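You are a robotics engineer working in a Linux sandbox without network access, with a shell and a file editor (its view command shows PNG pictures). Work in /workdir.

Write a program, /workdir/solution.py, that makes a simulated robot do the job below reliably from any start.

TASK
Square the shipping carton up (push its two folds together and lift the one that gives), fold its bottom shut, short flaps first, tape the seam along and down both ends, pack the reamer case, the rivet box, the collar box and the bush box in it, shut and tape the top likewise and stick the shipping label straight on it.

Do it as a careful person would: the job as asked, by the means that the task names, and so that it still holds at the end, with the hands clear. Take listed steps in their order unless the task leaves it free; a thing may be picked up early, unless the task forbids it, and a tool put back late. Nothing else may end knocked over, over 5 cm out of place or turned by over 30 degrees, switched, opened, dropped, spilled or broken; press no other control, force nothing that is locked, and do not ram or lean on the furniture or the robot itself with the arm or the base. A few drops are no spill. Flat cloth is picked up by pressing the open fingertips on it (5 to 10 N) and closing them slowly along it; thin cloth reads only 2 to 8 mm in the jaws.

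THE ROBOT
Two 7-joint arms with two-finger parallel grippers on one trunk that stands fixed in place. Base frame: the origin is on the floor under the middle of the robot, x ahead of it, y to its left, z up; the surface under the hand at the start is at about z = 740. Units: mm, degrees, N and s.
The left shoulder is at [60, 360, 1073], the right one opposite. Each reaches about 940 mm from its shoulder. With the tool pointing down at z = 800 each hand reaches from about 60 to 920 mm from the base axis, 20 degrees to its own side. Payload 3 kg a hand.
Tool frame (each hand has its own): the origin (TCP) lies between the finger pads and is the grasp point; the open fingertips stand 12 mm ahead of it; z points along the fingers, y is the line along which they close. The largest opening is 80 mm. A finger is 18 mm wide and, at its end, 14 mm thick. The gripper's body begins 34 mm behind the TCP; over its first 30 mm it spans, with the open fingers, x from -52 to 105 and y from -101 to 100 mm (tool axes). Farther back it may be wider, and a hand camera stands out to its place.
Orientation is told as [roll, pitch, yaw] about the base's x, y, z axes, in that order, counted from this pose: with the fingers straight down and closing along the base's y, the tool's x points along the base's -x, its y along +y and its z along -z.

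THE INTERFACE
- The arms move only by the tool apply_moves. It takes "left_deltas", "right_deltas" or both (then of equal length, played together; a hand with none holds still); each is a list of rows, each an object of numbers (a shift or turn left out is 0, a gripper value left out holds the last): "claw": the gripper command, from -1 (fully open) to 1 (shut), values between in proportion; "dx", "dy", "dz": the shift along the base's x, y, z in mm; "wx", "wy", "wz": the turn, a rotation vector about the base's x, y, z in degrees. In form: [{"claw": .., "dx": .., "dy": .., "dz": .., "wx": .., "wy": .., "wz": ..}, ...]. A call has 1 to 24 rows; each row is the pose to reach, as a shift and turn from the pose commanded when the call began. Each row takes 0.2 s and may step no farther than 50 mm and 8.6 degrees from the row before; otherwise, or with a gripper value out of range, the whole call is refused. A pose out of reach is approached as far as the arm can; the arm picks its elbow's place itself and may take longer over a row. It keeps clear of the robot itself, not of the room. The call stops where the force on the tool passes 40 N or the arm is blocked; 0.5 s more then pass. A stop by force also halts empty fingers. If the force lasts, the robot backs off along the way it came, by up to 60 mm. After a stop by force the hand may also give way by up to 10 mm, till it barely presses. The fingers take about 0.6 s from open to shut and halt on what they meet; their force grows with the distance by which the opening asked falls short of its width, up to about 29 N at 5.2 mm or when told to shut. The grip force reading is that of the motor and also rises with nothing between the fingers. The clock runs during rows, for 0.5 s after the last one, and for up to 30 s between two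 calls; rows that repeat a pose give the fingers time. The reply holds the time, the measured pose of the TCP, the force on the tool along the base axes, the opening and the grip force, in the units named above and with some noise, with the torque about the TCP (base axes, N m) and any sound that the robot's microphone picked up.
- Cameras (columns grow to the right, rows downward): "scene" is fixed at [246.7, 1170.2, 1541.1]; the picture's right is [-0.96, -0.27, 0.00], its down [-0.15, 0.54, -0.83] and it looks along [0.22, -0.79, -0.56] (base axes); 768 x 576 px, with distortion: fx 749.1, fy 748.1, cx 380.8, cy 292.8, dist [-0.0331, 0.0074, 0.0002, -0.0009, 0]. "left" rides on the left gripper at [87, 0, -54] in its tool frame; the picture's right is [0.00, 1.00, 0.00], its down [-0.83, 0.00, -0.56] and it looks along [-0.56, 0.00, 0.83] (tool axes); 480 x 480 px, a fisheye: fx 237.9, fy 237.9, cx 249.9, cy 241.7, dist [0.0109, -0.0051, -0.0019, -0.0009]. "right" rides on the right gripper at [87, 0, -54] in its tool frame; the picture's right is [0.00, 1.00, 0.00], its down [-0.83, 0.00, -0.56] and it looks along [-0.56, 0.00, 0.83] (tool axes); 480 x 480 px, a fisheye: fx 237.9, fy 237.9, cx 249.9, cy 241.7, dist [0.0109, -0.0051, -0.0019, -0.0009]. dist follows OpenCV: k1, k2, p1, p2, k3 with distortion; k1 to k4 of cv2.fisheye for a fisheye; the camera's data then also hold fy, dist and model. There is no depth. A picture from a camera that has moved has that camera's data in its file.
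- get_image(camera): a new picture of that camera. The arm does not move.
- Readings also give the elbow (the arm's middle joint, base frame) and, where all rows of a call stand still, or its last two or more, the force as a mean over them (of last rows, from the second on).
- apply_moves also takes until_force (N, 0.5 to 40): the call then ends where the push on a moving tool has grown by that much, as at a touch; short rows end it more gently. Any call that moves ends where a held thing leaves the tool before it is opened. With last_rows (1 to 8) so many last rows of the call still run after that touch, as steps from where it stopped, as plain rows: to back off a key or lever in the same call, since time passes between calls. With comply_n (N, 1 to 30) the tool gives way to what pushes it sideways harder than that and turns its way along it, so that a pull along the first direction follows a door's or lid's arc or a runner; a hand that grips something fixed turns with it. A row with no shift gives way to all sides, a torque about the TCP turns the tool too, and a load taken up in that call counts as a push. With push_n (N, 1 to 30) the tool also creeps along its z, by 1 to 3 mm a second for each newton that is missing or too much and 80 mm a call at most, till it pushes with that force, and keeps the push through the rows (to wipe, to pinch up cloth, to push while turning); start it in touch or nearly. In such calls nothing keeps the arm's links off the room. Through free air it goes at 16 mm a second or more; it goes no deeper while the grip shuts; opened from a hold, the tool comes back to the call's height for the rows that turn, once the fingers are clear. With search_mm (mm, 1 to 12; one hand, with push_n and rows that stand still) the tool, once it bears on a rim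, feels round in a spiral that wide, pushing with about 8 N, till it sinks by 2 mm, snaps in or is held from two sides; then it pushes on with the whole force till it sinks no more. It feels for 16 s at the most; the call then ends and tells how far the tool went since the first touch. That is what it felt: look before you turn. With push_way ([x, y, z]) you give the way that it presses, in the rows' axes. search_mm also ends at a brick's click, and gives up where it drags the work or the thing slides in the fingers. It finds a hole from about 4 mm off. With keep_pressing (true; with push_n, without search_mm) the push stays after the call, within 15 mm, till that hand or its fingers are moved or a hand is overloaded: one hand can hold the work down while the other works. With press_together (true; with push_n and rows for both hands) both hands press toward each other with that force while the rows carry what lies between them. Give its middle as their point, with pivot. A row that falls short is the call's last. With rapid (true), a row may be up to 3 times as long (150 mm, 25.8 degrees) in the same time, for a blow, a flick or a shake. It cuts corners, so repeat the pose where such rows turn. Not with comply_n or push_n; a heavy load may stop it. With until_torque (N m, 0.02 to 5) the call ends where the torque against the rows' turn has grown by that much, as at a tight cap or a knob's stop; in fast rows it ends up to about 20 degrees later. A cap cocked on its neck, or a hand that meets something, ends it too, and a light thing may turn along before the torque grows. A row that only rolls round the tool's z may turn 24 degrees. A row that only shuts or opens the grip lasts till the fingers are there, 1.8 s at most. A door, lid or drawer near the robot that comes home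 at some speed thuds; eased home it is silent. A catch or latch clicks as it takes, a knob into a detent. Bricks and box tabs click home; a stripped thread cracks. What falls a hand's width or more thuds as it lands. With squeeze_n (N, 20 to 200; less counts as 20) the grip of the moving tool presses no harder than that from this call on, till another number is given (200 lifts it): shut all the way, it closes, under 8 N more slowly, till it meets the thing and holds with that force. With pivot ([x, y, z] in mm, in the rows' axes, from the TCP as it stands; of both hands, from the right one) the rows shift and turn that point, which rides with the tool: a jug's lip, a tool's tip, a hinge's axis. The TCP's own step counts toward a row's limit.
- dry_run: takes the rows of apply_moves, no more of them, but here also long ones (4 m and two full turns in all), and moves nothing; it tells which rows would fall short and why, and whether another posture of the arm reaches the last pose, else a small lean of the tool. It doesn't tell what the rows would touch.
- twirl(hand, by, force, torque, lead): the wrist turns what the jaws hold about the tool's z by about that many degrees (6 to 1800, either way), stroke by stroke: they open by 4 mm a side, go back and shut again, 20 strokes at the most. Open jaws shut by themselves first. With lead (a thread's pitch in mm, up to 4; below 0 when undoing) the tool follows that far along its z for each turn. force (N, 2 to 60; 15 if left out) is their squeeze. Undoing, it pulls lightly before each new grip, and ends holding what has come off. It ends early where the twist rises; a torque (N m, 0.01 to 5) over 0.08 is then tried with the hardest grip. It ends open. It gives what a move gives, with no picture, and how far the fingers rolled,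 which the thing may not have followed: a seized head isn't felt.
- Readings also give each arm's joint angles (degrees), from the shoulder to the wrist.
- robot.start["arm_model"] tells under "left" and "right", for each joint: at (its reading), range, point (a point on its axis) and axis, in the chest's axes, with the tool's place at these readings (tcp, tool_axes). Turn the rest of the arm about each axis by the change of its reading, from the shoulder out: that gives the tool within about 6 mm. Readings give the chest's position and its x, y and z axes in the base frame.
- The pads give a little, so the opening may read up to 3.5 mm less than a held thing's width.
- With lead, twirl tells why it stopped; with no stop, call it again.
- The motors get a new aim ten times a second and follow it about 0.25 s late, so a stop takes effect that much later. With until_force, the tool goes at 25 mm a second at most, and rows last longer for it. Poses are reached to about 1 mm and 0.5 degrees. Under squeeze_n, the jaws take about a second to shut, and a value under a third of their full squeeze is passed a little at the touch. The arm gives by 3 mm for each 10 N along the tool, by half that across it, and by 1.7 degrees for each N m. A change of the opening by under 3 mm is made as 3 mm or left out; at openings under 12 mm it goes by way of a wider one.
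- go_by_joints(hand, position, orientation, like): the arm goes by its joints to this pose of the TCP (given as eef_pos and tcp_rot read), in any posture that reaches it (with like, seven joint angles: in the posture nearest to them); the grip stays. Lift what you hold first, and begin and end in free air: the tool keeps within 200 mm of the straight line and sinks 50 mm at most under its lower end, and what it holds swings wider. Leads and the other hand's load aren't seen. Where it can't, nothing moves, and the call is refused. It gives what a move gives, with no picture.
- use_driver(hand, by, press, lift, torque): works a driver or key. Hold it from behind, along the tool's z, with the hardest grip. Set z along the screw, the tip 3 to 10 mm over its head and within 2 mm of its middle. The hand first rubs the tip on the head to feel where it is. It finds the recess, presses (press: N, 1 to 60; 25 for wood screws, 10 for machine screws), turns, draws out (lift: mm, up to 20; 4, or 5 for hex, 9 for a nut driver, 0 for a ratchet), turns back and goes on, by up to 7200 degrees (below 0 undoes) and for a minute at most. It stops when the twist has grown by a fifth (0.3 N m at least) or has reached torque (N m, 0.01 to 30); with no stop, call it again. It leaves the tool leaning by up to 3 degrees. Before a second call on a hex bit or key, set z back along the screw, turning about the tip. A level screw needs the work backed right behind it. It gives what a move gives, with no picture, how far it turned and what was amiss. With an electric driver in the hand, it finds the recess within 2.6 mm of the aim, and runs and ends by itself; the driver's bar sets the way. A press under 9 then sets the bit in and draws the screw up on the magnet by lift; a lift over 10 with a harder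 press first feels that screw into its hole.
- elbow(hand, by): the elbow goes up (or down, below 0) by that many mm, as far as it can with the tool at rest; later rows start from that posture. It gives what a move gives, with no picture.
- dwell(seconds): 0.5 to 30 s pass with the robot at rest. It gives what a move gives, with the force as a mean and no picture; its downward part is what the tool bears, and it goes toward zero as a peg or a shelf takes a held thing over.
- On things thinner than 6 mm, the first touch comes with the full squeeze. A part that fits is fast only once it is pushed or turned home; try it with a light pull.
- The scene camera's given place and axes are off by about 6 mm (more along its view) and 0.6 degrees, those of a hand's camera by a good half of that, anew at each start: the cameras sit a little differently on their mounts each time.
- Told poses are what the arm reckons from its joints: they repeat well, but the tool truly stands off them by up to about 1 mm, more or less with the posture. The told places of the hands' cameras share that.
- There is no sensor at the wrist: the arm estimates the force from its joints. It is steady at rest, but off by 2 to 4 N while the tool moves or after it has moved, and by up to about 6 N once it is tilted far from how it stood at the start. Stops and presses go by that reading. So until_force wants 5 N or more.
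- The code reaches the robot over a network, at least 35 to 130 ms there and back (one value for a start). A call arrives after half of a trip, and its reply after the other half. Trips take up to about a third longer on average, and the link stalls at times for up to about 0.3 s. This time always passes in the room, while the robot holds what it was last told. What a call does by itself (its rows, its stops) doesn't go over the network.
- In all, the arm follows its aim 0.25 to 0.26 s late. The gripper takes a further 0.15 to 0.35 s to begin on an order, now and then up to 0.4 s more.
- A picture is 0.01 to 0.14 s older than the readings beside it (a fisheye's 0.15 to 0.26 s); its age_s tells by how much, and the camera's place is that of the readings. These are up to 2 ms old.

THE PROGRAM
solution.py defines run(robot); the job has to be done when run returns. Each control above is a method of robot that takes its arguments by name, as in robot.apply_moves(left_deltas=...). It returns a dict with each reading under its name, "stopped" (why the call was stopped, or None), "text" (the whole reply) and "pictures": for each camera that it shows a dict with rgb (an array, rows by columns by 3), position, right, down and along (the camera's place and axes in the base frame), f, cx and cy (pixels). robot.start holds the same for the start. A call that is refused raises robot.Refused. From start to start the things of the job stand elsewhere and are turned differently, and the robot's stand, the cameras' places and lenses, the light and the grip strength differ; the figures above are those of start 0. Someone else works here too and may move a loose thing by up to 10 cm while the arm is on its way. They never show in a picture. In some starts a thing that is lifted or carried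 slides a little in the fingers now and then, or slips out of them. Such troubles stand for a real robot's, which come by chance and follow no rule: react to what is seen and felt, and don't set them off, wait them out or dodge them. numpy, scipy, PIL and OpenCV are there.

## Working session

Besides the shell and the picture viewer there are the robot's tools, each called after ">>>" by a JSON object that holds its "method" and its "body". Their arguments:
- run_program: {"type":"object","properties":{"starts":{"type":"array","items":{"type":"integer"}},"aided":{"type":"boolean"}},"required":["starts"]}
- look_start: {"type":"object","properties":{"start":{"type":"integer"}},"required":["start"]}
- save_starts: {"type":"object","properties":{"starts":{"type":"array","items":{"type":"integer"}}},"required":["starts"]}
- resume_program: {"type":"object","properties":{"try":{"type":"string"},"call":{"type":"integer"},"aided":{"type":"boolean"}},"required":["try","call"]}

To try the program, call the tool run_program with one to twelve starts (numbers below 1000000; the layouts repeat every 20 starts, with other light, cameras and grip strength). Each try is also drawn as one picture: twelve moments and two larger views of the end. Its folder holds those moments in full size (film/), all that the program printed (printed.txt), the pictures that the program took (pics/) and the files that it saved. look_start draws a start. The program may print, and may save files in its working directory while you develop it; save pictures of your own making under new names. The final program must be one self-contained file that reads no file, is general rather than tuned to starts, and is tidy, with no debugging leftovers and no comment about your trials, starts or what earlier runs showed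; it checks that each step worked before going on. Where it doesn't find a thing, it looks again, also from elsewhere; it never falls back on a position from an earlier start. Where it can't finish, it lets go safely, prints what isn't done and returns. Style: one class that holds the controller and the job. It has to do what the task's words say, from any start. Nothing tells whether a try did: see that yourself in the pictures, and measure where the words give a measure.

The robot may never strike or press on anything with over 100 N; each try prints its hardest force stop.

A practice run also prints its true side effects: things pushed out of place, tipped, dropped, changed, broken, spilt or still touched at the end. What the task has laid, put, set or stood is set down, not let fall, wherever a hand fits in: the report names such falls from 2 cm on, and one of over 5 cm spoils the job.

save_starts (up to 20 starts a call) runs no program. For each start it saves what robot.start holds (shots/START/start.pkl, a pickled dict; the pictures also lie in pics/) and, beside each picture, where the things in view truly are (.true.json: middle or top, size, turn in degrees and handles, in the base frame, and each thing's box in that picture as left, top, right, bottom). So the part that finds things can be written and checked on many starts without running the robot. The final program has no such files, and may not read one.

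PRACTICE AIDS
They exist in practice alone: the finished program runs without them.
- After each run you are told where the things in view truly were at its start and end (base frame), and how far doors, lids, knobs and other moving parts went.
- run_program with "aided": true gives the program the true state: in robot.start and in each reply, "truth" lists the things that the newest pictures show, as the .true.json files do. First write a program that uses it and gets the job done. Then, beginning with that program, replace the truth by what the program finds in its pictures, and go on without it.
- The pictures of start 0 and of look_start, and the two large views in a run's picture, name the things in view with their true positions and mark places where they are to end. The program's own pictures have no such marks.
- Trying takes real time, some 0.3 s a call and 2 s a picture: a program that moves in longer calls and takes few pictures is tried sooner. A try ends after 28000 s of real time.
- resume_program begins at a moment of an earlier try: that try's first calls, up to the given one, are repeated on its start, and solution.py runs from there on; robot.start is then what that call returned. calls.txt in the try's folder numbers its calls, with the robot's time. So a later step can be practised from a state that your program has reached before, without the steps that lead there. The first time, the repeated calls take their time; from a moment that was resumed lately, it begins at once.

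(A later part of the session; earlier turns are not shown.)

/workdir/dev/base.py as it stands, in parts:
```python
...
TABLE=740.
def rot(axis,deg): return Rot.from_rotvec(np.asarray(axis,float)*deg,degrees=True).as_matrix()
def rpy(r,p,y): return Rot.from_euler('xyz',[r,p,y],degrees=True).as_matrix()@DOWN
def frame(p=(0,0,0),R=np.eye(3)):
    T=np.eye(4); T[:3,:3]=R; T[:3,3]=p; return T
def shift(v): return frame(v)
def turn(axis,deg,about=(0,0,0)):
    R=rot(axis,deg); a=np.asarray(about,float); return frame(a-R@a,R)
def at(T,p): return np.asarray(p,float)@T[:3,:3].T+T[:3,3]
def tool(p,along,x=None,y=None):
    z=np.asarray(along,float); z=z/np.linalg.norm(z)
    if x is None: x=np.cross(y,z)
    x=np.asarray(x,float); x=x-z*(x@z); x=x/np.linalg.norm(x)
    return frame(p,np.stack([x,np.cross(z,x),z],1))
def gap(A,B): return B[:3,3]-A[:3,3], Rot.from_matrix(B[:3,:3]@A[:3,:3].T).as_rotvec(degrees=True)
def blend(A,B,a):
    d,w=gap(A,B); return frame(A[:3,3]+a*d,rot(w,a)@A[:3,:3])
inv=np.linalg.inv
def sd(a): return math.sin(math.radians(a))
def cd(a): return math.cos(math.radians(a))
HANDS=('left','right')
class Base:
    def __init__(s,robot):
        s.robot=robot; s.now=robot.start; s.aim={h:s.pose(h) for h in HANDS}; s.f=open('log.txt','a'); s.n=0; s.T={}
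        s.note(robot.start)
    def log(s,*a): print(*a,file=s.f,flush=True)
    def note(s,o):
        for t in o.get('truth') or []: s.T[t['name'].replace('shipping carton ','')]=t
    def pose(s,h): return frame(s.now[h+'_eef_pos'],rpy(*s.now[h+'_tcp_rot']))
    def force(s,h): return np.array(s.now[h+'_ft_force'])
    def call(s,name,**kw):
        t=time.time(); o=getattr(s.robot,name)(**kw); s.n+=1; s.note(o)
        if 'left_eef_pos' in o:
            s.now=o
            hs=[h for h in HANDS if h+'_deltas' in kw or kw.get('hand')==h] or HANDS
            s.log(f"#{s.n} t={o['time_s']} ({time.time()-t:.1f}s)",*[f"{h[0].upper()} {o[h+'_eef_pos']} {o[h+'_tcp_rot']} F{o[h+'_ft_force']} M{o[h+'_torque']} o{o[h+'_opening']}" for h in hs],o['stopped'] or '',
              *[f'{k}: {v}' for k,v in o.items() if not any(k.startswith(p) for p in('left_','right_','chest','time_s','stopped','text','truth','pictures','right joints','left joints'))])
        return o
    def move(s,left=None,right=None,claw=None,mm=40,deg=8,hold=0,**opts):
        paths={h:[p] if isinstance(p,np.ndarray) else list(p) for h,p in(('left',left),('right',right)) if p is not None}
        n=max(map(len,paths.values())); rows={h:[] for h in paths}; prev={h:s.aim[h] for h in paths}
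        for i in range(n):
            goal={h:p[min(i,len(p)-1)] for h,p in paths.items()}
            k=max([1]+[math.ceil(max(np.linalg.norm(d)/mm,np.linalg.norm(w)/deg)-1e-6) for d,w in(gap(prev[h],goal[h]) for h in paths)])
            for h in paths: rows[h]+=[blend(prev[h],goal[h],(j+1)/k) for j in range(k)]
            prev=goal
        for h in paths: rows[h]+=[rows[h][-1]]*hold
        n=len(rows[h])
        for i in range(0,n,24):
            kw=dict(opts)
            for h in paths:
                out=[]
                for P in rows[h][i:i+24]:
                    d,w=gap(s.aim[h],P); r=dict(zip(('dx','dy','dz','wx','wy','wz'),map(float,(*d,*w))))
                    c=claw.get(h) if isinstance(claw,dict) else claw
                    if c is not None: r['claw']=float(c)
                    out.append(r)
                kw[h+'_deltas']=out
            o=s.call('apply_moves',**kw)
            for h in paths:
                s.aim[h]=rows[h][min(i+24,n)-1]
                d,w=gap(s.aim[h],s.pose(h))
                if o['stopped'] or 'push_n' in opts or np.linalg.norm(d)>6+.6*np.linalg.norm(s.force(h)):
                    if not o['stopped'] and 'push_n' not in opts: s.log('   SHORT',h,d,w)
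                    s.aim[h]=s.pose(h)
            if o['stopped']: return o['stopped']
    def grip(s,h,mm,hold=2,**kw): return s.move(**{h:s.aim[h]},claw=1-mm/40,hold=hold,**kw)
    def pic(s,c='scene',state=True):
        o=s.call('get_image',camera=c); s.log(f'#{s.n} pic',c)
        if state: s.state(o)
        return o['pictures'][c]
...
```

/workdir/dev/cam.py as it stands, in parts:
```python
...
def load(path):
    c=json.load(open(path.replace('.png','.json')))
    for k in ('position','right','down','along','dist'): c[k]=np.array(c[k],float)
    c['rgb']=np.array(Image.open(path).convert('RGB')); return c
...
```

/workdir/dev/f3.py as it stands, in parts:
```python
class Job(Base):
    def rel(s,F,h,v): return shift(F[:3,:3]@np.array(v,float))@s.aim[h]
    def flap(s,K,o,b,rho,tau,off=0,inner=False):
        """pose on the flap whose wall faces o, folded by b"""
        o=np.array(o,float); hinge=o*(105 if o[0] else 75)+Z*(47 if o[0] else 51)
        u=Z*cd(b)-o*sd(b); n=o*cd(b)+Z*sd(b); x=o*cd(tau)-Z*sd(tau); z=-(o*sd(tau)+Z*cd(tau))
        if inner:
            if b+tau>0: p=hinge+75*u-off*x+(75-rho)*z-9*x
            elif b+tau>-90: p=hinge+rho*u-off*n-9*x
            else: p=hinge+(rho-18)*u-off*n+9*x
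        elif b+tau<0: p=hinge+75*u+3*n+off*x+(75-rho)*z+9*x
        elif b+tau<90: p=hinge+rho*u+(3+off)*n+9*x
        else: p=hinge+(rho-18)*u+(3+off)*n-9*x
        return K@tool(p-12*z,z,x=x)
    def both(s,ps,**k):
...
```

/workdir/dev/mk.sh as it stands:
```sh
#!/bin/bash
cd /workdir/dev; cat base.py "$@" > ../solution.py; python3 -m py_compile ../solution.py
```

>>> {"method": "resume_program", "body": {"try": "014_start16", "call": 26, "aided": true}}

```text
start 16: the program ran to its end; ended at 96 s after 17 calls; force stops 4, the hardest at 48 N; side effects: stores carton left bottom is still touched; stores carton right bottom is still touched; stores carton back bottom is still touched; stores carton front bottom is still touched; picture: runs/017_start16/film.png
truly, at the start (base frame, mm): shipping carton middle [502.0, -30.0, 742.0], turned -90.0 degrees; reamer case middle [722.0, -3.0, 752.0], turned -104.0 degrees; shipping carton inside top [457.0, -30.0, 818.0], turned -90.0 degrees; rivet box middle [564.0, 312.0, 758.0], turned -18.0 degrees; collar box middle [654.0, 226.0, 758.0], turned -5.0 degrees; bush box middle [416.0, 327.0, 757.0], turned -97.0 degrees; shipping label middle [727.0, -385.0, 815.0], turned -90.0 degrees; shipping carton back top flap middle [591.0, -180.0, 751.0], turned to 0.0 degrees (shut 90.0, open 0.0); label feeder middle [753.0, -385.0, 777.0], turned -90.0 degrees; shipping carton back wall middle [502.0, -180.0, 751.0], turned to 178.0 degrees (shut 90.0, open 0.0); red tray middle [647.0, 600.0, 757.0], turned -90.0 degrees; red tape gun middle [511.0, -475.0, 769.0], turned 0.0 degrees; green tray middle [442.0, 603.0, 757.0], turned -90.0 degrees; shipping carton back bottom flap middle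 [413.0, -180.0, 751.0], turned to 0.0 degrees (shut 90.0, open 0.0); shipping carton front top flap middle [591.0, -30.0, 742.0], turned to 0.0 degrees (shut 90.0, open 0.0); leaflet middle [881.0, -35.0, 873.0], turned -90.0 degrees
truly, at the end (base frame, mm): shipping carton middle [430.0, -37.0, 866.0], turned -103.0 degrees; reamer case middle [722.0, -3.0, 752.0], turned -104.0 degrees; shipping carton inside top [505.0, -55.0, 911.0], turned -103.0 degrees; bush box middle [416.0, 327.0, 757.0], turned -97.0 degrees; shipping label middle [727.0, -385.0, 815.0], turned -90.0 degrees; shipping carton left bottom flap middle [529.0, 34.0, 940.0], turned to 44.5 degrees (shut 90.0, open 0.0); shipping carton right bottom flap middle [485.0, -120.0, 939.0], turned to 47.5 degrees (shut 90.0, open 0.0); shipping carton right wall middle [483.0, -148.0, 866.0], turned to 98.5 degrees (shut 90.0, open 0.0); shipping carton back bottom flap middle [594.0, -53.0, 954.0], turned to -17.2 degrees (shut 90.0, open 0.0); shipping carton left wall middle [531.0, 60.0, 866.0], turned to 98.5 degrees (shut 90.0, open 0.0); shipping carton front bottom flap middle [426.0, -36.0, 955.0], turned to -6.3 degrees (shut 90.0, open 0.0); shipping carton back wall middle [583.0, -50.0, 866.0], turned to 81.5 degrees (shut 90.0, open 0.0); shipping carton right top flap middle [483.0, -148.0, 782.0], turned to 0.1 degrees (shut 90.0, open 0.0); shipping carton left top flap middle [531.0, 60.0, 782.0], turned to 0.0 degrees (shut 90.0, open 0.0); shipping carton back top flap middle [583.0, -50.0, 778.0], turned to 1.1 degrees (shut 90.0, open 0.0); shipping carton front top flap middle [431.0, -38.0, 778.0], turned to 0.6 degrees (shut 90.0, open 0.0)
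truly, parts that move: shipping carton back top flap turns from 90 (shut) to 0 (open) degrees: 0 at the start, 0 to 2 on the way, 1.1 at the end; shipping carton back wall turns from 90 (shut) to 0 (open) degrees: 178 at the start, 80.8 to 178 on the way, 81.5 at the end; shipping carton back bottom flap turns from 90 (shut) to 0 (open) degrees: 0 at the start, -22.2 to 0.1 on the way, -17.2 at the end; shipping carton front top flap turns from 90 (shut) to 0 (open) degrees: 0 at the start, -0.2 to 1.4 on the way, 0.6 at the end; shipping carton right wall turns from 90 (shut) to 0 (open) degrees: 89.3 at the start, 87.6 to 99.2 on the way, 98.5 at the end; shipping carton left wall turns from 90 (shut) to 0 (open) degrees: 89.3 at the start, 87.6 to 99.2 on the way, 98.5 at the end; shipping carton left bottom flap turns from 90 (shut) to 0 (open) degrees: 0 at the start, 0 to 45.1 on the way, 44.5 at the end; shipping carton right bottom flap turns from 90 (shut) to 0 (open) degrees: -0 at the start, -0 to 47.6 on the way, 47.5 at the end
```

```bash
cd /workdir; ./lg | sed 's/M\[[^]]*\]//g' | grep -v "^left_\|^right_\|^chest"
```

```text
#1 t=69.7 (1.6s) L [530.5, 140.8, 988.2] [-54.5, -30.0, -54.7] F[0.3, 0.0, 1.2]  o60.0 R [530.3, -224.7, 987.5] [54.5, -29.8, 54.6] F[1.1, 0.0, -2.5]  o60.0 
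#2 t=75.9 (6.7s) L [432.8, 0.7, 1042.7] [1.0, -10.6, -13.1] F[1.2, -0.3, 0.1]  o60.0 R [569.3, -67.1, 1039.4] [1.0, -12.6, 172.5] F[-0.2, -0.1, 0.6]  o60.0  left hand out of reach, approached as far a
   SHORT left [-14.7  42.7  54. ] [  1.5   4.3 -12.9]
   SHORT right [  8.8 -25.1  50.7] [-1.1 -2.3 -7.3]
     Bb=0.1 Bt=0.2 Bw=90.7 carton [427.0, -42.0, 866.0] yaw -90.0 tilt 90 fbf=0.0 ftf=0.5 lbf=0.0 lw=89.3 rbf=-0.0 rw=89.3
time_s: 75.9
left hand out of reach, approached as far as the arm can: row 16 (row 16: the arm would meet the other arm; short by 19.0 mm and 6.0 degrees)
left joints allow a turn about the tool's z of: [280.0, -70.0]
right joints allow a turn about the tool's z of: [260.0, -100.0]
#4 t=77.2 (1.0s) L [441.0, -25.4, 1006.9] [0.2, -13.6, -3.9] F[2.6, 0.2, -0.4]  o57.0 R [569.4, -48.8, 1002.3] [0.1, -14.4, 177.7] F[0.5, 1.9, -1.4]  o60.0 stopped in row 3 (left hand): the force on t
     Bb=-0.8 Bt=0.4 Bw=92.4 carton [426.0, -41.0, 866.0] yaw -88.0 tilt 90 fbf=0.2 ftf=1.0 lbf=0.0 lw=87.6 rbf=-0.0 rw=87.6
#6 t=78.3 (1.4s) L [424.6, -32.5, 988.1] [-0.2, -13.8, -2.3] F[6.0, -1.4, 1.9]  o57.3 R [589.3, -47.4, 985.9] [-0.5, -14.5, 178.4] F[0.1, 0.0, -0.6]  o60.0 stopped in row 3 (left hand): the force on the 
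     Bb=-22.2 Bt=1.3 Bw=89.9 carton [424.0, -42.0, 866.0] yaw -92.0 tilt 89 fbf=-8.3 ftf=1.3 lbf=0.0 lw=90.1 rbf=-0.0 rw=90.1
#8 t=81.9 (3.1s) L [500.7, 93.2, 977.8] [0.3, -25.1, -90.6] F[1.4, 0.4, 1.2]  o57.0 R [502.0, -178.5, 979.4] [0.2, -25.2, 90.0] F[0.2, 0.2, -1.4]  o60.0  stops so far: 2, the hardest at 40 N
#9 t=84.1 (2.3s) L [505.9, 32.8, 965.2] [-2.4, -25.4, -91.4] F[2.7, 2.3, 10.2]  o54.7 R [513.1, -124.5, 963.7] [-2.1, -24.9, 89.5] F[0.1, -3.1, 3.8]  o59.8 stopped in row 9 (left hand): the force on t
     Bb=-16.0 Bw=80.8 carton [428.0, -37.0, 866.0] yaw -103.0 tilt 90 fbf=-6.4 lbf=44.8 ltf=0.0 lw=99.2 rbf=45.4 rtf=0.1 rw=99.2
#11 t=85.5 (1.3s) L [504.9, 34.9, 965.1] [-2.0, -24.9, -90.8] F[0.1, 0.7, 4.3]  o57.8 R [512.3, -121.6, 963.7] [-2.0, -24.6, 89.6] F[-0.4, -3.1, 4.2]  o60.2 stopped in row 3 (right hand): the force on
     Bb=-15.9 Bw=81.2 carton [429.0, -38.0, 866.0] yaw -103.0 tilt 90 fbf=-6.1 lbf=44.6 ltf=0.0 lw=98.8 rbf=45.6 rtf=0.1 rw=98.8
     Bb=-15.9 Bt=2.0 Bw=81.2 carton [429.0, -38.0, 866.0] yaw -103.0 tilt 90 fbf=-6.1 ftf=-0.2 lbf=44.5 ltf=0.0 lw=98.8 rbf=45.6 rtf=0.1 rw=98.8
#14 t=94.3 (8.6s) L [504.4, 34.8, 965.5] [-1.5, -24.9, -90.9] F[-0.5, 2.6, 5.6]  o57.6 R [510.7, -121.6, 964.2] [-1.2, -24.5, 89.6] F[2.1, -1.6, 2.9]  o60.3  stops so far: 3, the hardest at 48 N
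#15 t=95.2 (2.2s) L [506.4, 34.5, 965.0] [-2.2, -24.7, -90.8] F[-0.2, 1.5, 3.3]  o57.6 R [516.4, -121.7, 961.5] [-3.1, -24.6, 89.6] F[0.9, -3.1, 3.9]  o59.8 stopped in row 2 (left hand): the force 
     Bb=-17.2 Bt=1.1 Bw=81.5 carton [430.0, -37.0, 866.0] yaw -103.0 tilt 90 fbf=-6.3 ftf=0.6 lbf=44.6 ltf=0.0 lw=98.5 rbf=47.5 rtf=0.1 rw=98.5
     Bb=-17.2 Bt=1.1 Bw=81.5 carton [430.0, -37.0, 866.0] yaw -103.0 tilt 90 fbf=-6.3 ftf=0.6 lbf=44.5 ltf=0.0 lw=98.5 rbf=47.5 rtf=0.1 rw=98.5
```

```bash
cd /workdir; python3 - <<'EOF'
import pickle,numpy as np
np.set_printoptions(precision=3,suppress=True)
s=pickle.load(open('shots/16/start.pkl','rb'))
print([k for k in s])
for h in('left','right'):
    m=s['arm_model'][h]; print(h,{k:v for k,v in m.items() if k!='joints'})
    for j in m.get('joints',[]): print(j)
print(s['text'][:1500])
for i in range(20):
    s=pickle.load(open(f'shots/{i}/start.pkl','rb')); print(i,s['chest position'] if 'chest position' in s else [ (k,s[k]) for k in s if 'chest' in k],s['left_eef_pos'],s['right_eef_pos'])
EOF
```

```text
['stopped', 'text', 'time_s', 'left_eef_pos', 'left_tcp_rot', 'left_ft_force', 'left_torque', 'left_opening', 'left_grip_force', 'left_joint angles', 'left_elbow', 'right_eef_pos', 'right_tcp_rot', 'right_ft_force', 'right_torque', 'right_opening', 'right_grip_force', 'right_joint angles', 'right_elbow', 'chest position', 'chest axes', 'pictures', 'arm_model']
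left {'at': [0.34, -0.62, -0.14, 127.32, 0.02, 53.23, 0.2], 'range': [[-164.0, 164.0], [-99.0, 99.0], [-164.0, 164.0], [6.0, 174.0], [-164.0, 164.0], [-33.0, 179.0], [-209.0, 119.0]], 'point': [[60.0, 360.0, 0.0], [60.0, 360.0, 0.0], [56.6, 360.0, 316.0], [139.1, 359.7, 316.9], [496.3, 358.5, 153.5], [496.3, 358.5, 153.5], [584.4, 358.1, 46.6]], 'axis': [[0.0, 0.0, -1.0], [0.006, 1.0, 0.0], [0.0108, -0.0001, -0.9999], [0.0036, 1.0, 0.0], [-0.8017, 0.0029, 0.5977], [0.0033, 1.0, -0.0004], [-0.0011, 0.0004, 1.0]], 'slides': [False, False, False, False, False, False, False], 'tcp': [584.5, 358.1, -53.4], 'tool_axes': [[-1.0, -0.0002, -0.0011], [-0.0002, 1.0, -0.0004], [0.0011, -0.0004, -1.0]]}
right {'at': [5.26, 4.68, 3.28, 111.28, -0.29, 64.04, 8.67], 'range': [[-164.0, 164.0], [-99.0, 99.0], [-164.0, 164.0], [6.0, 174.0], [-164.0, 164.0], [-33.0, 179.0], [-209.0, 119.0]], 'point': [[60.0, -360.0, 0.0], [60.0, -360.0, 0.0], [85.7, -357.6, 314.9], [167.0, -345.4, 308.2], [544.1, -288.4, 214.4], [544.1, -288.4, 214.4], [631.1, -275.1, 107.4]], 'axis': [[0.0, 0.0, 1.0], [-0.0916, 0.9958, 0.0], [0.0812, 0.0075, 0.9967], [-0.1484, 0.9889, 0.0047], [0.8889, 0.1354, -0.4376], [-0.1505, 0.9886, 0.0001], [0.0001, 0.0001, -1.0]], 'slides': [False, False, False, False, False, False, False], 'tcp': [631.1, -275.1, 7.4], 'tool_axes': [[-1.0, 0.0002, -0.0001], [0.0002, 1.0, 0.0001], [0.0001, 0.0001, -1.0]]}
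time_s: 0.0
left_eef_pos: [584.5, 358.0, 1019.6]
left_tcp_rot: [0.0, -0.1, 0.0]
left_ft_force: [0.0, 0.0, 0.0]
left_torque: [0.0, 0.0, 0.0]
left_opening: 80.0
left_grip_force: 0.0
left_joint angles: [0.3, -0.6, -0.1, 127.3, 0.0, 53.2, 0.2]
left_elbow: [139.1, 360.0, 1390.0]
right_eef_pos: [631.1, -275.1, 1080.4]
right_tcp_rot: [0.0, 0.0, 0.0]
right_ft_force: [0.0, 0.0, 0.0]
right_torque: [0.0, 0.0, 0.0]
right_opening: 80.0
right_grip_force: 0.0
right_joint angles: [5.3, 4.7, 3.3, 111.3, -0.3, 64.0, 8.7]
right_elbow: [167.0, -345.2, 1381.0]
chest position: [0.1, 0.0, 1073.0]
chest axes: [[1.0, 0.0, 0.0], [0.0, 1.0, 0.0], [0.0, 0.0, 1.0]]
0 [0.1, 0.0, 1073.1] [412.8, 342.1, 1056.9] [587.9, 13.5, 1083.9]
1 [0.1, 0.0, 1072.9] [402.6, 326.2, 1006.4] [408.9, -40.2, 1068.4]
2 [0.1, 0.0, 1072.9] [471.3, 261.3, 1010.2] [567.8, -195.8, 1064.5]
3 [-0.1, 0.0, 1073.1] [484.3, 378.3, 1018.3] [510.9, -115.0, 995.2]
4 [0.0, 0.1, 1073.2] [523.4, 218.0, 1004.8] [506.1, -223.0, 1011.5]
5 [-0.0, -0.1, 1072.9] [551.9, 183.0, 1025.3] [551.7, -352.8, 1020.1]
6 [0.1, -0.0, 1073.0] [512.0, 206.5, 1022.6] [493.5, -257.3, 1033.4]
7 [-0.0, 0.0, 1073.0] [521.5, 242.5, 996.3] [554.3, -264.2, 1000.6]
8 [-0.2, 0.0, 1072.9] [420.7, 299.9, 1084.6] [555.2, -101.5, 1058.3]
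9 [-0.1, -0.1, 1073.1] [526.0, 248.3, 1032.2] [519.9, -216.4, 1033.7]
10 [-0.0, 0.0, 1073.1] [449.2, 343.2, 1056.1] [526.8, -102.3, 998.1]
11 [0.1, 0.1, 1073.1] [490.5, 225.6, 1069.0] [482.3, -218.3, 982.9]
12 [-0.1, 0.2, 1073.2] [649.2, 143.4, 1019.9] [521.9, -274.3, 1039.9]
13 [-0.1, 0.0, 1073.1] [534.3, 338.5, 1020.8] [479.7, -74.7, 1051.3]
14 [-0.2, -0.0, 1073.1] [537.6, 243.7, 1052.2] [489.1, -182.4, 1068.9]
15 [0.2, -0.1, 1073.0] [451.0, 270.7, 1002.5] [559.7, -167.4, 1054.1]
16 [0.1, 0.0, 1073.0] [584.5, 358.0, 1019.6] [631.1, -275.1, 1080.4]
17 [-0.0, -0.1, 1072.9] [575.0, 178.0, 1005.1] [574.3, -384.4, 1046.5]
18 [0.1, -0.0, 1073.1] [486.9, 222.1, 977.8] [542.3, -269.6, 1000.9]
19 [-0.2, 0.0, 1072.9] [459.2, 254.8, 1077.6] [611.2, -154.9, 1017.3]
```

```bash
cd /workdir/dev; cat > kin.py <<'EOF'
from base import *
class Arm:
    def __init__(s,h):
        st=pickle.load(open('/workdir/shots/16/start.pkl','rb')); m=st['arm_model'][h]
        s.at=np.array(m['at']); s.rng=np.array(m['range']); s.P=np.array(m['point'])+[0,0,1073]; s.A=np.array(m['axis']); s.A/=np.linalg.norm(s.A,axis=1)[:,None]
        s.T0=frame(np.array(m['tcp'])+[0,0,1073],Rot.from_matrix(np.array(m['tool_axes']).T).as_matrix())
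    def fk(s,q):
        T=np.eye(4); P=[];A=[]
        for i in range(7):
            P.append(at(T,s.P[i])); A.append(T[:3,:3]@s.A[i]); T=T@turn(s.A[i],q[i]-s.at[i],s.P[i])
        return T@s.T0,np.array(P),np.array(A)
    def ik(s,G,q,n=60):
        q=np.array(q,float); mid=s.rng.mean(1); half=(s.rng[:,1]-s.rng[:,0])/2
        for it in range(n):
            T,P,A=s.fk(q); d,w=gap(T,G); e=np.r_[d/300,np.radians(w)]
            J=np.vstack([np.cross(A,T[:3,3]-P).T/300,A.T]); Ji=J.T@np.linalg.inv(J@J.T+1e-3*np.eye(6))
            u=(q-mid)/half; g=-np.sign(u)*np.abs(u)**5*.3; g[2]-=.1*u[2]
            dq=Ji@e+(np.eye(7)-Ji@J)@g*(it<n-5)
            dq*=min(1,.3/(np.abs(dq).max()+1e-9)); q=np.clip(q+np.degrees(dq),s.rng[:,0],s.rng[:,1])
        T,P,A=s.fk(q); d,w=gap(T,G)
        return q,np.linalg.norm(d),np.linalg.norm(w),P
    def follow(s,Gs,q=None):
        q=s.at if q is None else q; out=[]
        for G in Gs:
            T=s.fk(q)[0]; d,w=gap(T,G); k=int(max(np.linalg.norm(d)/60,np.linalg.norm(w)/15))+1
            for j in range(k): q,e,r,P=s.ik(blend(T,G,(j+1)/k),q,8 if j<k-1 else 20)
            out.append((q,e,r,P))
        return out
    def margin(s,q): m=np.minimum(q-s.rng[:,0],s.rng[:,1]-q); return int(m.argmin())+1,m.min()
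EOF
python3 - <<'EOF'
import sys; sys.path.insert(0,'/workdir/dev')
from kin import *
L=Arm('left')
for G in [frame([383,-46,983],rpy(0,-35,0)),frame([383,-46,1053],rpy(0,-35,0)),frame([411,-45,983],rpy(0,-35,0))]:
    q,e,r,P=L.follow([G])[0]; print(q,e,r,P[3],P[4])
EOF
grep -n "out of reach" -r /workdir/runs/016_start16/log.txt | cut -c200-; ls /workdir/runs/016_start16
```

```text
[  8.   -3.8  47.3 140.7 -53.6  32.3  99.8] 5.1344209443527e-11 8.740587059471782e-12 [  86.2  295.1 1392. ] [ 276.6   40.7 1161.2]
[  4.3 -16.7  51.2 140.4 -29.5  33.4  79. ] 1.1172732677700121e-11 1.578019410685496e-12 [  14.2  298.9 1390.6] [ 250.6   40.3 1213. ]
[ 17.6  -0.2  34.9 137.9 -57.1  32.7  99.3] 1.0445587234548989e-11 2.656218131360199e-12 [ 109.1  294.9 1389.3] [ 304.    41.8 1160.8]
eft hand out of reach, approached as far as the arm can: row 20 (row 20: the arm would meet the other arm; short by 13.0 mm and 0.0 degrees)
calls.txt
film
film.png
log.txt
pics
printed.txt
solution.py
```

```bash
cd /workdir/dev; python3 - <<'EOF'
s=open('base.py').read()
s=s.replace("class Base:","class Halt(Exception): pass\nclass Base:")
s=s.replace("""                    if not o['stopped'] and 'push_n' not in opts: s.log('   SHORT',h,d,w)
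                    s.aim[h]=s.pose(h)
            if o['stopped']: return o['stopped']""","""                    s.aim[h]=s.pose(h)
                    if not o['stopped'] and 'push_n' not in opts:
                        s.log('   SHORT',h,d,w); raise Halt('short')
            if o['stopped']:
                if not any(k.startswith('until') for k in opts): raise Halt(o['stopped'])
                return o['stopped']""")
s=s.replace("""F{o[h+'_ft_force']} M{o[h+'_torque']} o{o[h+'_opening']}" for h in hs]""","""F{o[h+'_ft_force']} M{o[h+'_torque']} o{o[h+'_opening']}" for h in hs]""").replace("""{o[h+'_eef_pos']} {o[h+'_tcp_rot']} F""","""{np.round(o[h+'_eef_pos']).astype(int)} {np.round(o[h+'_tcp_rot']).astype(int)} F""")
s+='''    def rel(s,F,h,v): return shift(F[:3,:3]@np.array(v,float))@s.aim[h]
    def both(s,ps,**k):
        l,r=zip(*ps); return s.move(left=l,right=r,**k)
    def joints(s): s.log('    q',np.round(s.now['left_joint angles']).astype(int),np.round(s.now['right_joint angles']).astype(int))
def guard(job):
    def run(robot):
        s=Job(robot)
        try: job(s)
        except Halt as e:
            s.log('HALT',e); s.joints(); s.pic('scene'); s.pic('left'); s.pic('right')
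    return run
def lift(ps,dz): return [shift([0,0,dz])@p for p in ps]
'''
open('base.py','w').write(s)
EOF
cat > j.py <<'EOF'
def poke(p,n,up,alpha):
    n=np.asarray(n,float); up=np.asarray(up,float)
    z=-(n*cd(alpha)+up*sd(alpha)); x=n*sd(alpha)-up*cd(alpha)
    return tool(np.asarray(p,float)-12*z+9*x,z,x=x)
class Job(Base):
    def flip(s,K,size,hp,yp,r0,to,yaw,opening=60,alpha=45):
        """K: centre frame, x across the pinch, z up; size: (y,z) half extents"""
        def hands(T,off):
            up=np.array([0,sd(r0),cd(r0)])
            return [T@poke([e*(108+off),yp,hp],[e,0,0],up,alpha) for e in(-1,1)]
        s.both([hands(K,30)],claw=1-opening/40)
        s.both([hands(K,3)],mm=10)
        s.both([hands(K,-4)],mm=2,hold=2)
        path=[]
        for a in range(0,91,6):
            hz=size[1]*cd(a)+size[0]*sd(a); p=K[:3,3]+(np.array([*to,0])-K[:3,3])*a/90; p[2]=TABLE+hz+10
            path.append(frame(p,rot(Z,yaw*a/90)@K[:3,:3])@turn(X,-a))
        s.both([hands(T,-4) for T in path],mm=15,hold=1)
        E=shift([0,0,-9.5])@path[-1]
        s.both([hands(E,-4)],mm=4,hold=1)
        s.both([hands(E,30)],mm=8); s.joints()
    def flap(s,K,o,b,rho,tau,off=0,inner=False):
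        """pose on the flap whose wall faces o, folded by b"""
        o=np.array(o,float); hinge=o*(105 if o[0] else 75)+Z*(47 if o[0] else 51)
        u=Z*cd(b)-o*sd(b); n=o*cd(b)+Z*sd(b); x=o*cd(tau)-Z*sd(tau); z=-(o*sd(tau)+Z*cd(tau))
        if inner:
            if b+tau>0: p=hinge+75*u-off*x+(75-rho)*z-9*x
            elif b+tau>-90: p=hinge+rho*u-off*n-9*x
            else: p=hinge+(rho-18)*u-off*n+9*x
        elif b+tau<0: p=hinge+75*u+3*n+off*x+(75-rho)*z+9*x
        elif b+tau<90: p=hinge+rho*u+(3+off)*n+9*x
        else: p=hinge+(rho-18)*u+(3+off)*n-9*x
        return K@tool(p-12*z,z,x=x)
    def tube(s,z=866):
        s.pic('scene')
        w=[s.T[n]['centre'] for n in('left wall','right wall')]
        d=np.subtract(w[1],w[0]); return frame([*np.mean(w,0)[:2],z],rot(Z,math.degrees(math.atan2(d[1],d[0]))))
EOF
cat > t.py <<'EOF'
@guard
def run(s):
    s.flip(frame([504,-42,818],rot(Z,-90)),(126,78),25,0,-45,(510,-20),-45)
    K=frame([510,-20,866],rot(Z,-135)); s.pic('scene')
    LONG=lambda *a,**k: [s.flap(K,o,*a,**k) for o in(-Y,Y)]
    SHORT=lambda *a,**k: [s.flap(K,o,*a,**k) for o in(-X,X)]
    via=[K@turn(Z,45)@tool([e*170,0,190],[-e*sd(30),0,-cd(30)],x=e*X) for e in(-1,1)]
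    s.move(left=s.rel(K,'left',[-30,0,120]),right=s.rel(K,'right',[30,0,120]))
    s.both([via,lift(LONG(0,55,35,6,True),35),LONG(0,55,35,6,True)],claw=-.5); s.pic('scene'); s.joints()
    s.both([LONG(b,55,35,0,True) for b in np.linspace(0,-90,10)],hold=15); s.pic('left')
    s.both([LONG(b,55,35,0,True) for b in np.linspace(-90,-30,4)]+[lift(LONG(-30,55,35,0,True),50),via]); s.pic('scene')
    s.both([lift(SHORT(0,58,30,15),50),SHORT(0,58,30,15)])
    s.both([SHORT(b,58,30) for b in np.linspace(0,110,12)],hold=1); s.pic('left'); s.joints()
    for b in (120,130,140,150):
        st=s.both([SHORT(b,58,30-(b-110)/5)],mm=4,hold=1,until_force=15); s.pic('left')
        if st: break
    s.pic('scene'); s.call('dwell',seconds=8)
    s.both([SHORT(b,58,30) for b in np.linspace(b-10,40,8)]); s.pic('scene'); s.pic('left')
EOF
./mk.sh j.py t.py; sed -n 14,18p ../runs/014_start16/calls.txt
```

```text
14 49.6 s apply_moves
15 51.4 s apply_moves
16 51.5 s get_image
17 56.9 s apply_moves
18 58.0 s apply_moves
```

>>> {"method": "resume_program", "body": {"try": "014_start16", "call": 17, "aided": true}}

```text
start 16: the program ran to its end; ended at 68 s after 9 calls; force stops 0; side effects: stores carton right is still touched; stores carton left is still touched; picture: runs/018_start16/film.png
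truly, at the start (base frame, mm): shipping carton middle [502.0, -30.0, 742.0], turned -90.0 degrees; reamer case middle [722.0, -3.0, 752.0], turned -104.0 degrees; shipping carton inside top [457.0, -30.0, 818.0], turned -90.0 degrees; rivet box middle [564.0, 312.0, 758.0], turned -18.0 degrees; collar box middle [654.0, 226.0, 758.0], turned -5.0 degrees; bush box middle [416.0, 327.0, 757.0], turned -97.0 degrees; shipping label middle [727.0, -385.0, 815.0], turned -90.0 degrees; shipping carton back top flap middle [591.0, -180.0, 751.0], turned to 0.0 degrees (shut 90.0, open 0.0); label feeder middle [753.0, -385.0, 777.0], turned -90.0 degrees; shipping carton back wall middle [502.0, -180.0, 751.0], turned to 178.0 degrees (shut 90.0, open 0.0); red tray middle [647.0, 600.0, 757.0], turned -90.0 degrees; red tape gun middle [511.0, -475.0, 769.0], turned 0.0 degrees; green tray middle [442.0, 603.0, 757.0], turned -90.0 degrees; shipping carton back bottom flap middle [413.0, -180.0, 751.0], turned to 0.0 degrees (shut 90.0, open 0.0); shipping carton front top flap middle [591.0, -30.0, 742.0], turned to 0.0 degrees (shut 90.0, open 0.0); leaflet middle [881.0, -35.0, 873.0], turned -90.0 degrees
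truly, at the end (base frame, mm): shipping carton middle [452.0, 33.0, 866.0], turned -134.0 degrees; reamer case middle [722.0, -3.0, 752.0], turned -104.0 degrees; shipping carton inside top [507.0, -21.0, 911.0], turned -134.0 degrees; rivet box middle [564.0, 312.0, 758.0], turned -18.0 degrees; collar box middle [654.0, 226.0, 758.0], turned -5.0 degrees; bush box middle [416.0, 327.0, 757.0], turned -97.0 degrees; shipping label middle [727.0, -385.0, 815.0], turned -90.0 degrees; shipping carton right wall middle [432.0, -98.0, 866.0], turned to 89.3 degrees (shut 90.0, open 0.0); shipping carton left wall middle [581.0, 56.0, 866.0], turned to 89.3 degrees (shut 90.0, open 0.0); shipping carton left bottom flap middle [581.0, 56.0, 951.0], turned to 0.0 degrees (shut 90.0, open 0.0); shipping carton right bottom flap middle [432.0, -98.0, 951.0], turned to -0.0 degrees (shut 90.0, open 0.0); shipping carton right top flap middle [432.0, -98.0, 782.0], turned to 0.1 degrees (shut 90.0, open 0.0); shipping carton left top flap middle [581.0, 56.0, 782.0], turned to 0.0 degrees (shut 90.0, open 0.0); shipping carton back wall middle [561.0, -75.0, 866.0], turned to 90.7 degrees (shut 90.0, open 0.0); shipping carton back bottom flap middle [561.0, -75.0, 955.0], turned to 0.1 degrees (shut 90.0, open 0.0); shipping carton back top flap middle [561.0, -75.0, 778.0], turned to 0.1 degrees (shut 90.0, open 0.0)
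truly, parts that move: shipping carton back top flap turns from 90 (shut) to 0 (open) degrees: 0 at the start, 0 to 0.1 on the way, 0.1 at the end; shipping carton back wall turns from 90 (shut) to 0 (open) degrees: 178 at the start, 48.1 to 178 on the way, 90.7 at the end; shipping carton back bottom flap turns from 90 (shut) to 0 (open) degrees: 0 at the start, 0 to 0.1 on the way, 0.1 at the end; shipping carton front top flap turns from 90 (shut) to 0 (open) degrees: 0 at the start, 0 to 1.5 on the way, 1.3 at the end; shipping carton left wall turns from 90 (shut) to 0 (open) degrees: 2 at the start, 2 to 131.9 on the way, 89.3 at the end; shipping carton left bottom flap turns from 90 (shut) to 0 (open) degrees: 0 at the start, 0 to 0 on the way, 0 at the end; shipping carton left top flap turns from 90 (shut) to 0 (open) degrees: 0 at the start, 0 to 0 on the way, 0 at the end; shipping carton front bottom flap turns from 90 (shut) to 0 (open) degrees: 0 at the start, 0 to 0 on the way, 0 at the end
```

```bash
cd /workdir; cat > lg <<'EOF'
#!/bin/bash
d=$(ls -d /workdir/runs/${1}* | tail -1); grep -v pic $d/log.txt | sed 's/M\[[^]]*\]//g; s/  */ /g; s/\[ /[/g' | cut -c1-${2:-330}
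EOF
./lg
```

```text
#1 t=57.6 (0.5s) L [502 110 845] [55 -30 -125] F[1.0, 0.8, 1.4] o60.0 R [502 -195 844] [-55 -30 125] F[0.1, 0.4, -1.2] o60.0 
#2 t=58.9 (0.7s) L [503 83 844] [55 -30 -126] F[0.0, 2.1, 0.8] o60.0 R [503 -168 845] [-55 -30 125] F[-0.2, -0.9, -1.4] o60.0 
#3 t=60.7 (1.5s) L [503 81 844] [55 -30 -125] F[-0.1, 11.1, 1.3] o60.0 R [503 -166 845] [-55 -30 125] F[0.7, -10.6, -0.4] o60.0 
#4 t=65.2 (4.5s) L [614 51 881] [-53 -31 -99] F[7.9, 7.9, -0.1] o60.0 R [443 -126 876] [55 -30 10] F[-8.4, -8.6, -2.0] o59.8 left hand out of reach, approached as far as the arm can: row 17 (row 17: the arm is stretched; short by 3.0 mm and 2.0 degrees)
#5 t=66.7 (1.7s) L [613 52 872] [-53 -31 -100] F[8.7, 8.4, 2.1] o60.2 R [442 -127 867] [55 -30 10] F[-7.1, -9.2, 2.1] o59.8 
#6 t=67.5 (0.9s) L [612 49 871] [-53 -31 -100] F[1.7, 1.8, 0.3] o60.2 R [439 -128 868] [55 -30 10] F[-0.8, -2.1, -2.5] o60.0 left hand out of reach, approached as far as the arm can: row 1 (row 1: the arm is stretched; short by 5.0 mm and 0.0 degrees)
 SHORT left [-25.2 -20.2 3. ] [-1.2 -1. 0.7]
HALT short
 q [4 87 64 26 -23 125 -76] [69 14 -51 152 108 62 -100]
 Bb=0.1 Bt=0.1 Bw=90.7 carton [452.0, 33.0, 866.0] yaw -134.0 tilt 90 fbf=0.0 lbf=0.0 ltf=0.0 lw=89.3 rbf=-0.0 rw=89.3
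 Bb=0.1 Bt=0.1 Bw=90.7 carton [452.0, 33.0, 866.0] yaw -134.0 tilt 90 fbf=0.0 lbf=0.0 ltf=0.0 lw=89.3 rbf=-0.0 rw=89.3
 Bb=0.1 Bt=0.1 Bw=90.7 carton [452.0, 33.0, 866.0] yaw -134.0 tilt 90 lbf=0.0 ltf=0.0 lw=89.3 rbf=-0.0 rtf=0.1 rw=89.3
```

```bash
cd /workdir/dev; cat ../runs/018_start16/calls.txt | tail -9; cat > t.py <<'EOF'
@guard
def run(s):
    K=frame([507,-21,866],rot(Z,-134))
    LONG=lambda *a,**k: [s.flap(K,o,*a,**k) for o in(-Y,Y)]
    SHORT=lambda *a,**k: [s.flap(K,o,*a,**k) for o in(-X,X)]
    via=[K@turn(Z,45)@tool([e*190,0,190],[-e*sd(30),0,-cd(30)],x=e*X) for e in(-1,1)]
    s.move(left=shift([-6,30,0])@turn(Z,10,s.aim['left'][:3,3])@s.aim['left'],right=s.rel(K,'right',[30,0,0]),mm=10)
    s.both([(K@tool([-170,-40,30],[sd(45),0,-cd(45)],x=-X),K@tool([170,20,30],[-sd(45),0,-cd(45)],x=X)),(K@tool([-170,-40,170],[sd(45),0,-cd(45)],x=-X),K@tool([170,20,170],[-sd(45),0,-cd(45)],x=X))])
    s.both([via,lift(LONG(0,55,35,6,True),35),LONG(0,55,35,6,True)],claw=-.5); s.pic('scene'); s.joints()
    s.both([LONG(b,55,35,0,True) for b in np.linspace(0,-90,10)],hold=15); s.pic('left'); s.joints()
    s.both([LONG(b,55,35,0,True) for b in np.linspace(-90,-30,4)]+[lift(LONG(-30,55,35,0,True),50),via]); s.pic('scene')
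    s.both([lift(SHORT(0,56,30,15),50),SHORT(0,56,30,15)])
    s.both([SHORT(b,56,30) for b in np.linspace(0,110,12)],hold=1); s.pic('left'); s.joints()
    for b in (120,130,140,150):
        st=s.both([SHORT(b,56,30-(b-110)/3)],mm=4,hold=1,until_force=15); s.pic('left')
        if st: break
    s.pic('scene'); s.call('dwell',seconds=8)
    s.both([SHORT(b,56,30) for b in np.linspace(b-10,40,8)]); s.pic('scene'); s.pic('left')
EOF
./mk.sh j.py t.py
```

```text
18 57.6 s apply_moves
19 58.9 s apply_moves
20 60.7 s apply_moves
21 65.2 s apply_moves
22 66.7 s apply_moves
23 67.5 s apply_moves
24 67.5 s get_image
25 67.7 s get_image
26 67.8 s get_image
```

>>> {"method": "resume_program", "body": {"try": "018_start16", "call": 22, "aided": true}}

```text
start 16: the program ran to its end; ended at 68 s after 4 calls; force stops 0; side effects: none; picture: runs/019_start16/film.png
truly, at the start (base frame, mm): shipping carton middle [502.0, -30.0, 742.0], turned -90.0 degrees; reamer case middle [722.0, -3.0, 752.0], turned -104.0 degrees; shipping carton inside top [457.0, -30.0, 818.0], turned -90.0 degrees; rivet box middle [564.0, 312.0, 758.0], turned -18.0 degrees; collar box middle [654.0, 226.0, 758.0], turned -5.0 degrees; bush box middle [416.0, 327.0, 757.0], turned -97.0 degrees; shipping label middle [727.0, -385.0, 815.0], turned -90.0 degrees; shipping carton back top flap middle [591.0, -180.0, 751.0], turned to 0.0 degrees (shut 90.0, open 0.0); label feeder middle [753.0, -385.0, 777.0], turned -90.0 degrees; shipping carton back wall middle [502.0, -180.0, 751.0], turned to 178.0 degrees (shut 90.0, open 0.0); red tray middle [647.0, 600.0, 757.0], turned -90.0 degrees; red tape gun middle [511.0, -475.0, 769.0], turned 0.0 degrees; green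 tray middle [442.0, 603.0, 757.0], turned -90.0 degrees; shipping carton back bottom flap middle [413.0, -180.0, 751.0], turned to 0.0 degrees (shut 90.0, open 0.0); shipping carton front top flap middle [591.0, -30.0, 742.0], turned to 0.0 degrees (shut 90.0, open 0.0); leaflet middle [881.0, -35.0, 873.0], turned -90.0 degrees
truly, at the end (base frame, mm): shipping carton middle [450.0, 34.0, 866.0], turned -133.0 degrees; reamer case middle [722.0, -3.0, 752.0], turned -104.0 degrees; shipping carton inside top [506.0, -19.0, 911.0], turned -133.0 degrees; rivet box middle [564.0, 312.0, 758.0], turned -18.0 degrees; collar box middle [654.0, 226.0, 758.0], turned -5.0 degrees; bush box middle [416.0, 327.0, 757.0], turned -97.0 degrees; shipping label middle [727.0, -385.0, 815.0], turned -90.0 degrees; shipping carton left wall middle [578.0, 58.0, 866.0], turned to 88.9 degrees (shut 90.0, open 0.0); shipping carton right wall middle [433.0, -98.0, 866.0], turned to 88.9 degrees (shut 90.0, open 0.0); shipping carton left bottom flap middle [578.0, 58.0, 951.0], turned to 0.0 degrees (shut 90.0, open 0.0); shipping carton left top flap middle [578.0, 58.0, 782.0], turned to 0.0 degrees (shut 90.0, open 0.0); shipping carton right bottom flap middle [433.0, -98.0, 951.0], turned to -0.0 degrees (shut 90.0, open 0.0); shipping carton right top flap middle [433.0, -98.0, 782.0], turned to 0.1 degrees (shut 90.0, open 0.0); shipping carton back wall middle [561.0, -73.0, 866.0], turned to 91.1 degrees (shut 90.0, open 0.0); shipping carton back bottom flap middle [561.0, -73.0, 955.0], turned to 0.1 degrees (shut 90.0, open 0.0); shipping carton back top flap middle [561.0, -73.0, 778.0], turned to 0.0 degrees (shut 90.0, open 0.0)
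truly, parts that move: shipping carton back top flap turns from 90 (shut) to 0 (open) degrees: 0 at the start, 0 to 0.1 on the way, 0 at the end; shipping carton back wall turns from 90 (shut) to 0 (open) degrees: 178 at the start, 90.3 to 178 on the way, 91.1 at the end; shipping carton back bottom flap turns from 90 (shut) to 0 (open) degrees: 0 at the start, 0 to 0.1 on the way, 0.1 at the end; shipping carton front top flap turns from 90 (shut) to 0 (open) degrees: 0 at the start, 0 to 0 on the way, 0 at the end; shipping carton left wall turns from 90 (shut) to 0 (open) degrees: 87.6 at the start, 87.6 to 89.7 on the way, 88.9 at the end; shipping carton right wall turns from 90 (shut) to 0 (open) degrees: 87.6 at the start, 87.6 to 89.7 on the way, 88.9 at the end; shipping carton left bottom flap turns from 90 (shut) to 0 (open) degrees: 0 at the start, 0 to 0 on the way, 0 at the end; shipping carton right bottom flap turns from 90 (shut) to 0 (open) degrees: -0 at the start, -0 to -0 on the way, -0 at the end
```

```bash
cd /workdir; ./lg
```

```text
#1 t=68.0 (1.1s) L [605 75 871] [-53 -31 -90] F[-0.1, 0.1, 1.8] o60.0 R [424 -144 868] [55 -30 10] F[0.4, 0.0, -1.3] o60.0 
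 SHORT left [-2.1 -6.9 -1. ] [0.1 -0.1 -0. ]
HALT short
 q [-19 81 68 64 -20 105 -65] [68 10 -52 155 106 62 -102]
 Bb=0.1 Bt=0.0 Bw=91.1 carton [450.0, 34.0, 866.0] yaw -133.0 tilt 90 lbf=0.0 ltf=0.0 lw=88.9 rbf=-0.0 rtf=0.1 rw=88.9
 Bb=0.1 Bt=0.0 Bw=91.1 carton [450.0, 34.0, 866.0] yaw -133.0 tilt 90 lbf=0.0 ltf=0.0 lw=88.9 rbf=-0.0 rtf=0.1 rw=88.9
 Bb=0.1 Bt=0.0 Bw=91.1 carton [450.0, 34.0, 866.0] yaw -133.0 tilt 90 lbf=0.0 ltf=0.0 lw=88.9 rbf=-0.0 rtf=0.1 rw=88.9
```

```bash
cd /workdir/dev; python3 - <<'EOF'
s=open('base.py').read()
s=s.replace("np.linalg.norm(d)>6+.6*np.linalg.norm(s.force(h)):","(f'{h} hand out of reach' in o['text'] and np.linalg.norm(d)>6+.6*np.linalg.norm(s.force(h))):")
open('base.py','w').write(s)
EOF
./mk.sh j.py t.py
```

```text
(no output)
```

>>> {"method": "resume_program", "body": {"try": "018_start16", "call": 22, "aided": true}}

```text
start 16: the program ran to its end; ended at 73 s after 6 calls; force stops 0; side effects: none; picture: runs/020_start16/film.png
truly, at the start (base frame, mm): shipping carton middle [502.0, -30.0, 742.0], turned -90.0 degrees; reamer case middle [722.0, -3.0, 752.0], turned -104.0 degrees; shipping carton inside top [457.0, -30.0, 818.0], turned -90.0 degrees; rivet box middle [564.0, 312.0, 758.0], turned -18.0 degrees; collar box middle [654.0, 226.0, 758.0], turned -5.0 degrees; bush box middle [416.0, 327.0, 757.0], turned -97.0 degrees; shipping label middle [727.0, -385.0, 815.0], turned -90.0 degrees; shipping carton back top flap middle [591.0, -180.0, 751.0], turned to 0.0 degrees (shut 90.0, open 0.0); label feeder middle [753.0, -385.0, 777.0], turned -90.0 degrees; shipping carton back wall middle [502.0, -180.0, 751.0], turned to 178.0 degrees (shut 90.0, open 0.0); red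 tray middle [647.0, 600.0, 757.0], turned -90.0 degrees; red tape gun middle [511.0, -475.0, 769.0], turned 0.0 degrees; green tray middle [442.0, 603.0, 757.0], turned -90.0 degrees; shipping carton back bottom flap middle [413.0, -180.0, 751.0], turned to 0.0 degrees (shut 90.0, open 0.0); shipping carton front top flap middle [591.0, -30.0, 742.0], turned to 0.0 degrees (shut 90.0, open 0.0); leaflet middle [881.0, -35.0, 873.0], turned -90.0 degrees
truly, at the end (base frame, mm): shipping carton middle [450.0, 34.0, 866.0], turned -133.0 degrees; reamer case middle [722.0, -3.0, 752.0], turned -104.0 degrees; shipping carton inside top [506.0, -19.0, 911.0], turned -133.0 degrees; rivet box middle [564.0, 312.0, 758.0], turned -18.0 degrees; collar box middle [654.0, 226.0, 758.0], turned -5.0 degrees; bush box middle [416.0, 327.0, 757.0], turned -97.0 degrees; shipping label middle [727.0, -385.0, 815.0], turned -90.0 degrees; shipping carton right bottom flap middle [433.0, -98.0, 951.0], turned to -0.0 degrees (shut 90.0, open 0.0); shipping carton left bottom flap middle [578.0, 58.0, 951.0], turned to 0.0 degrees (shut 90.0, open 0.0); shipping carton front bottom flap middle [450.0, 34.0, 955.0], turned to 0.0 degrees (shut 90.0, open 0.0); shipping carton back bottom flap middle [561.0, -73.0, 955.0], turned to 0.1 degrees (shut 90.0, open 0.0); shipping carton right wall middle [433.0, -98.0, 866.0], turned to 88.9 degrees (shut 90.0, open 0.0); shipping carton left wall middle [578.0, 58.0, 866.0], turned to 88.9 degrees (shut 90.0, open 0.0); shipping carton back wall middle [561.0, -73.0, 866.0], turned to 91.1 degrees (shut 90.0, open 0.0); shipping carton right top flap middle [433.0, -98.0, 782.0], turned to 0.1 degrees (shut 90.0, open 0.0); shipping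 carton left top flap middle [578.0, 58.0, 782.0], turned to 0.0 degrees (shut 90.0, open 0.0)
truly, parts that move: shipping carton back top flap turns from 90 (shut) to 0 (open) degrees: 0 at the start, 0 to 0.1 on the way, 0 at the end; shipping carton back wall turns from 90 (shut) to 0 (open) degrees: 178 at the start, 91.1 to 178 on the way, 91.1 at the end; shipping carton back bottom flap turns from 90 (shut) to 0 (open) degrees: 0 at the start, 0 to 0.1 on the way, 0.1 at the end; shipping carton front top flap turns from 90 (shut) to 0 (open) degrees: 0 at the start, 0 to 0 on the way, 0 at the end; shipping carton right wall turns from 90 (shut) to 0 (open) degrees: 88.7 at the start, 88.7 to 88.9 on the way, 88.9 at the end; shipping carton left wall turns from 90 (shut) to 0 (open) degrees: 88.7 at the start, 88.7 to 88.9 on the way, 88.9 at the end; shipping carton left bottom flap turns from 90 (shut) to 0 (open) degrees: 0 at the start, 0 to 0 on the way, 0 at the end; shipping carton right bottom flap turns from 90 (shut) to 0 (open) degrees: -0 at the start, -0 to -0 on the way, -0 at the end
```

```bash
cd /workdir; ./lg
```

```text
#1 t=68.0 (1.2s) L [605 75 871] [-53 -31 -90] F[-0.1, 0.1, 1.8] o60.0 R [424 -144 868] [55 -30 10] F[0.4, 0.0, -1.3] o60.0 
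#2 t=70.7 (1.4s) L [595 123 1036] [0 -45 -134] F[0.3, -0.3, 0.3] o60.0 R [405 -153 1036] [0 -45 46] F[0.4, 0.8, -1.2] o60.0 
#3 t=72.1 (1.5s) L [548 144 1045] [-2 -37 -110] F[0.9, 0.7, 1.6] o60.0 R [456 -178 1045] [-2 -38 69] F[-0.6, -0.3, -1.3] o60.0 right hand out of reach, approached as far as the arm can: row 3 (row 3: joint 6, 7 at its end (1 is at the shoulder); short by 3.0 mm and 1.0 degrees)
 SHORT right [-92.3 -117. 50.9] [3.9 -1.3 -68.6]
HALT short
 q [-66 63 95 122 -29 64 -68] [104 -38 -74 129 158 -33 -210]
 Bb=0.1 Bw=91.1 carton [450.0, 34.0, 866.0] yaw -133.0 tilt 90 fbf=0.0 lbf=0.0 ltf=0.0 lw=88.9 rbf=-0.0 rtf=0.1 rw=88.9
 Bb=0.1 Bw=91.1 carton [450.0, 34.0, 866.0] yaw -133.0 tilt 90 fbf=0.0 lbf=0.0 ltf=0.0 lw=88.9 rbf=-0.0 rtf=0.1 rw=88.9
 Bb=0.1 Bw=91.1 carton [450.0, 34.0, 866.0] yaw -133.0 tilt 90 fbf=0.0 lbf=0.0 ltf=0.0 lw=88.9 rbf=-0.0 rtf=0.1 rw=88.9
```

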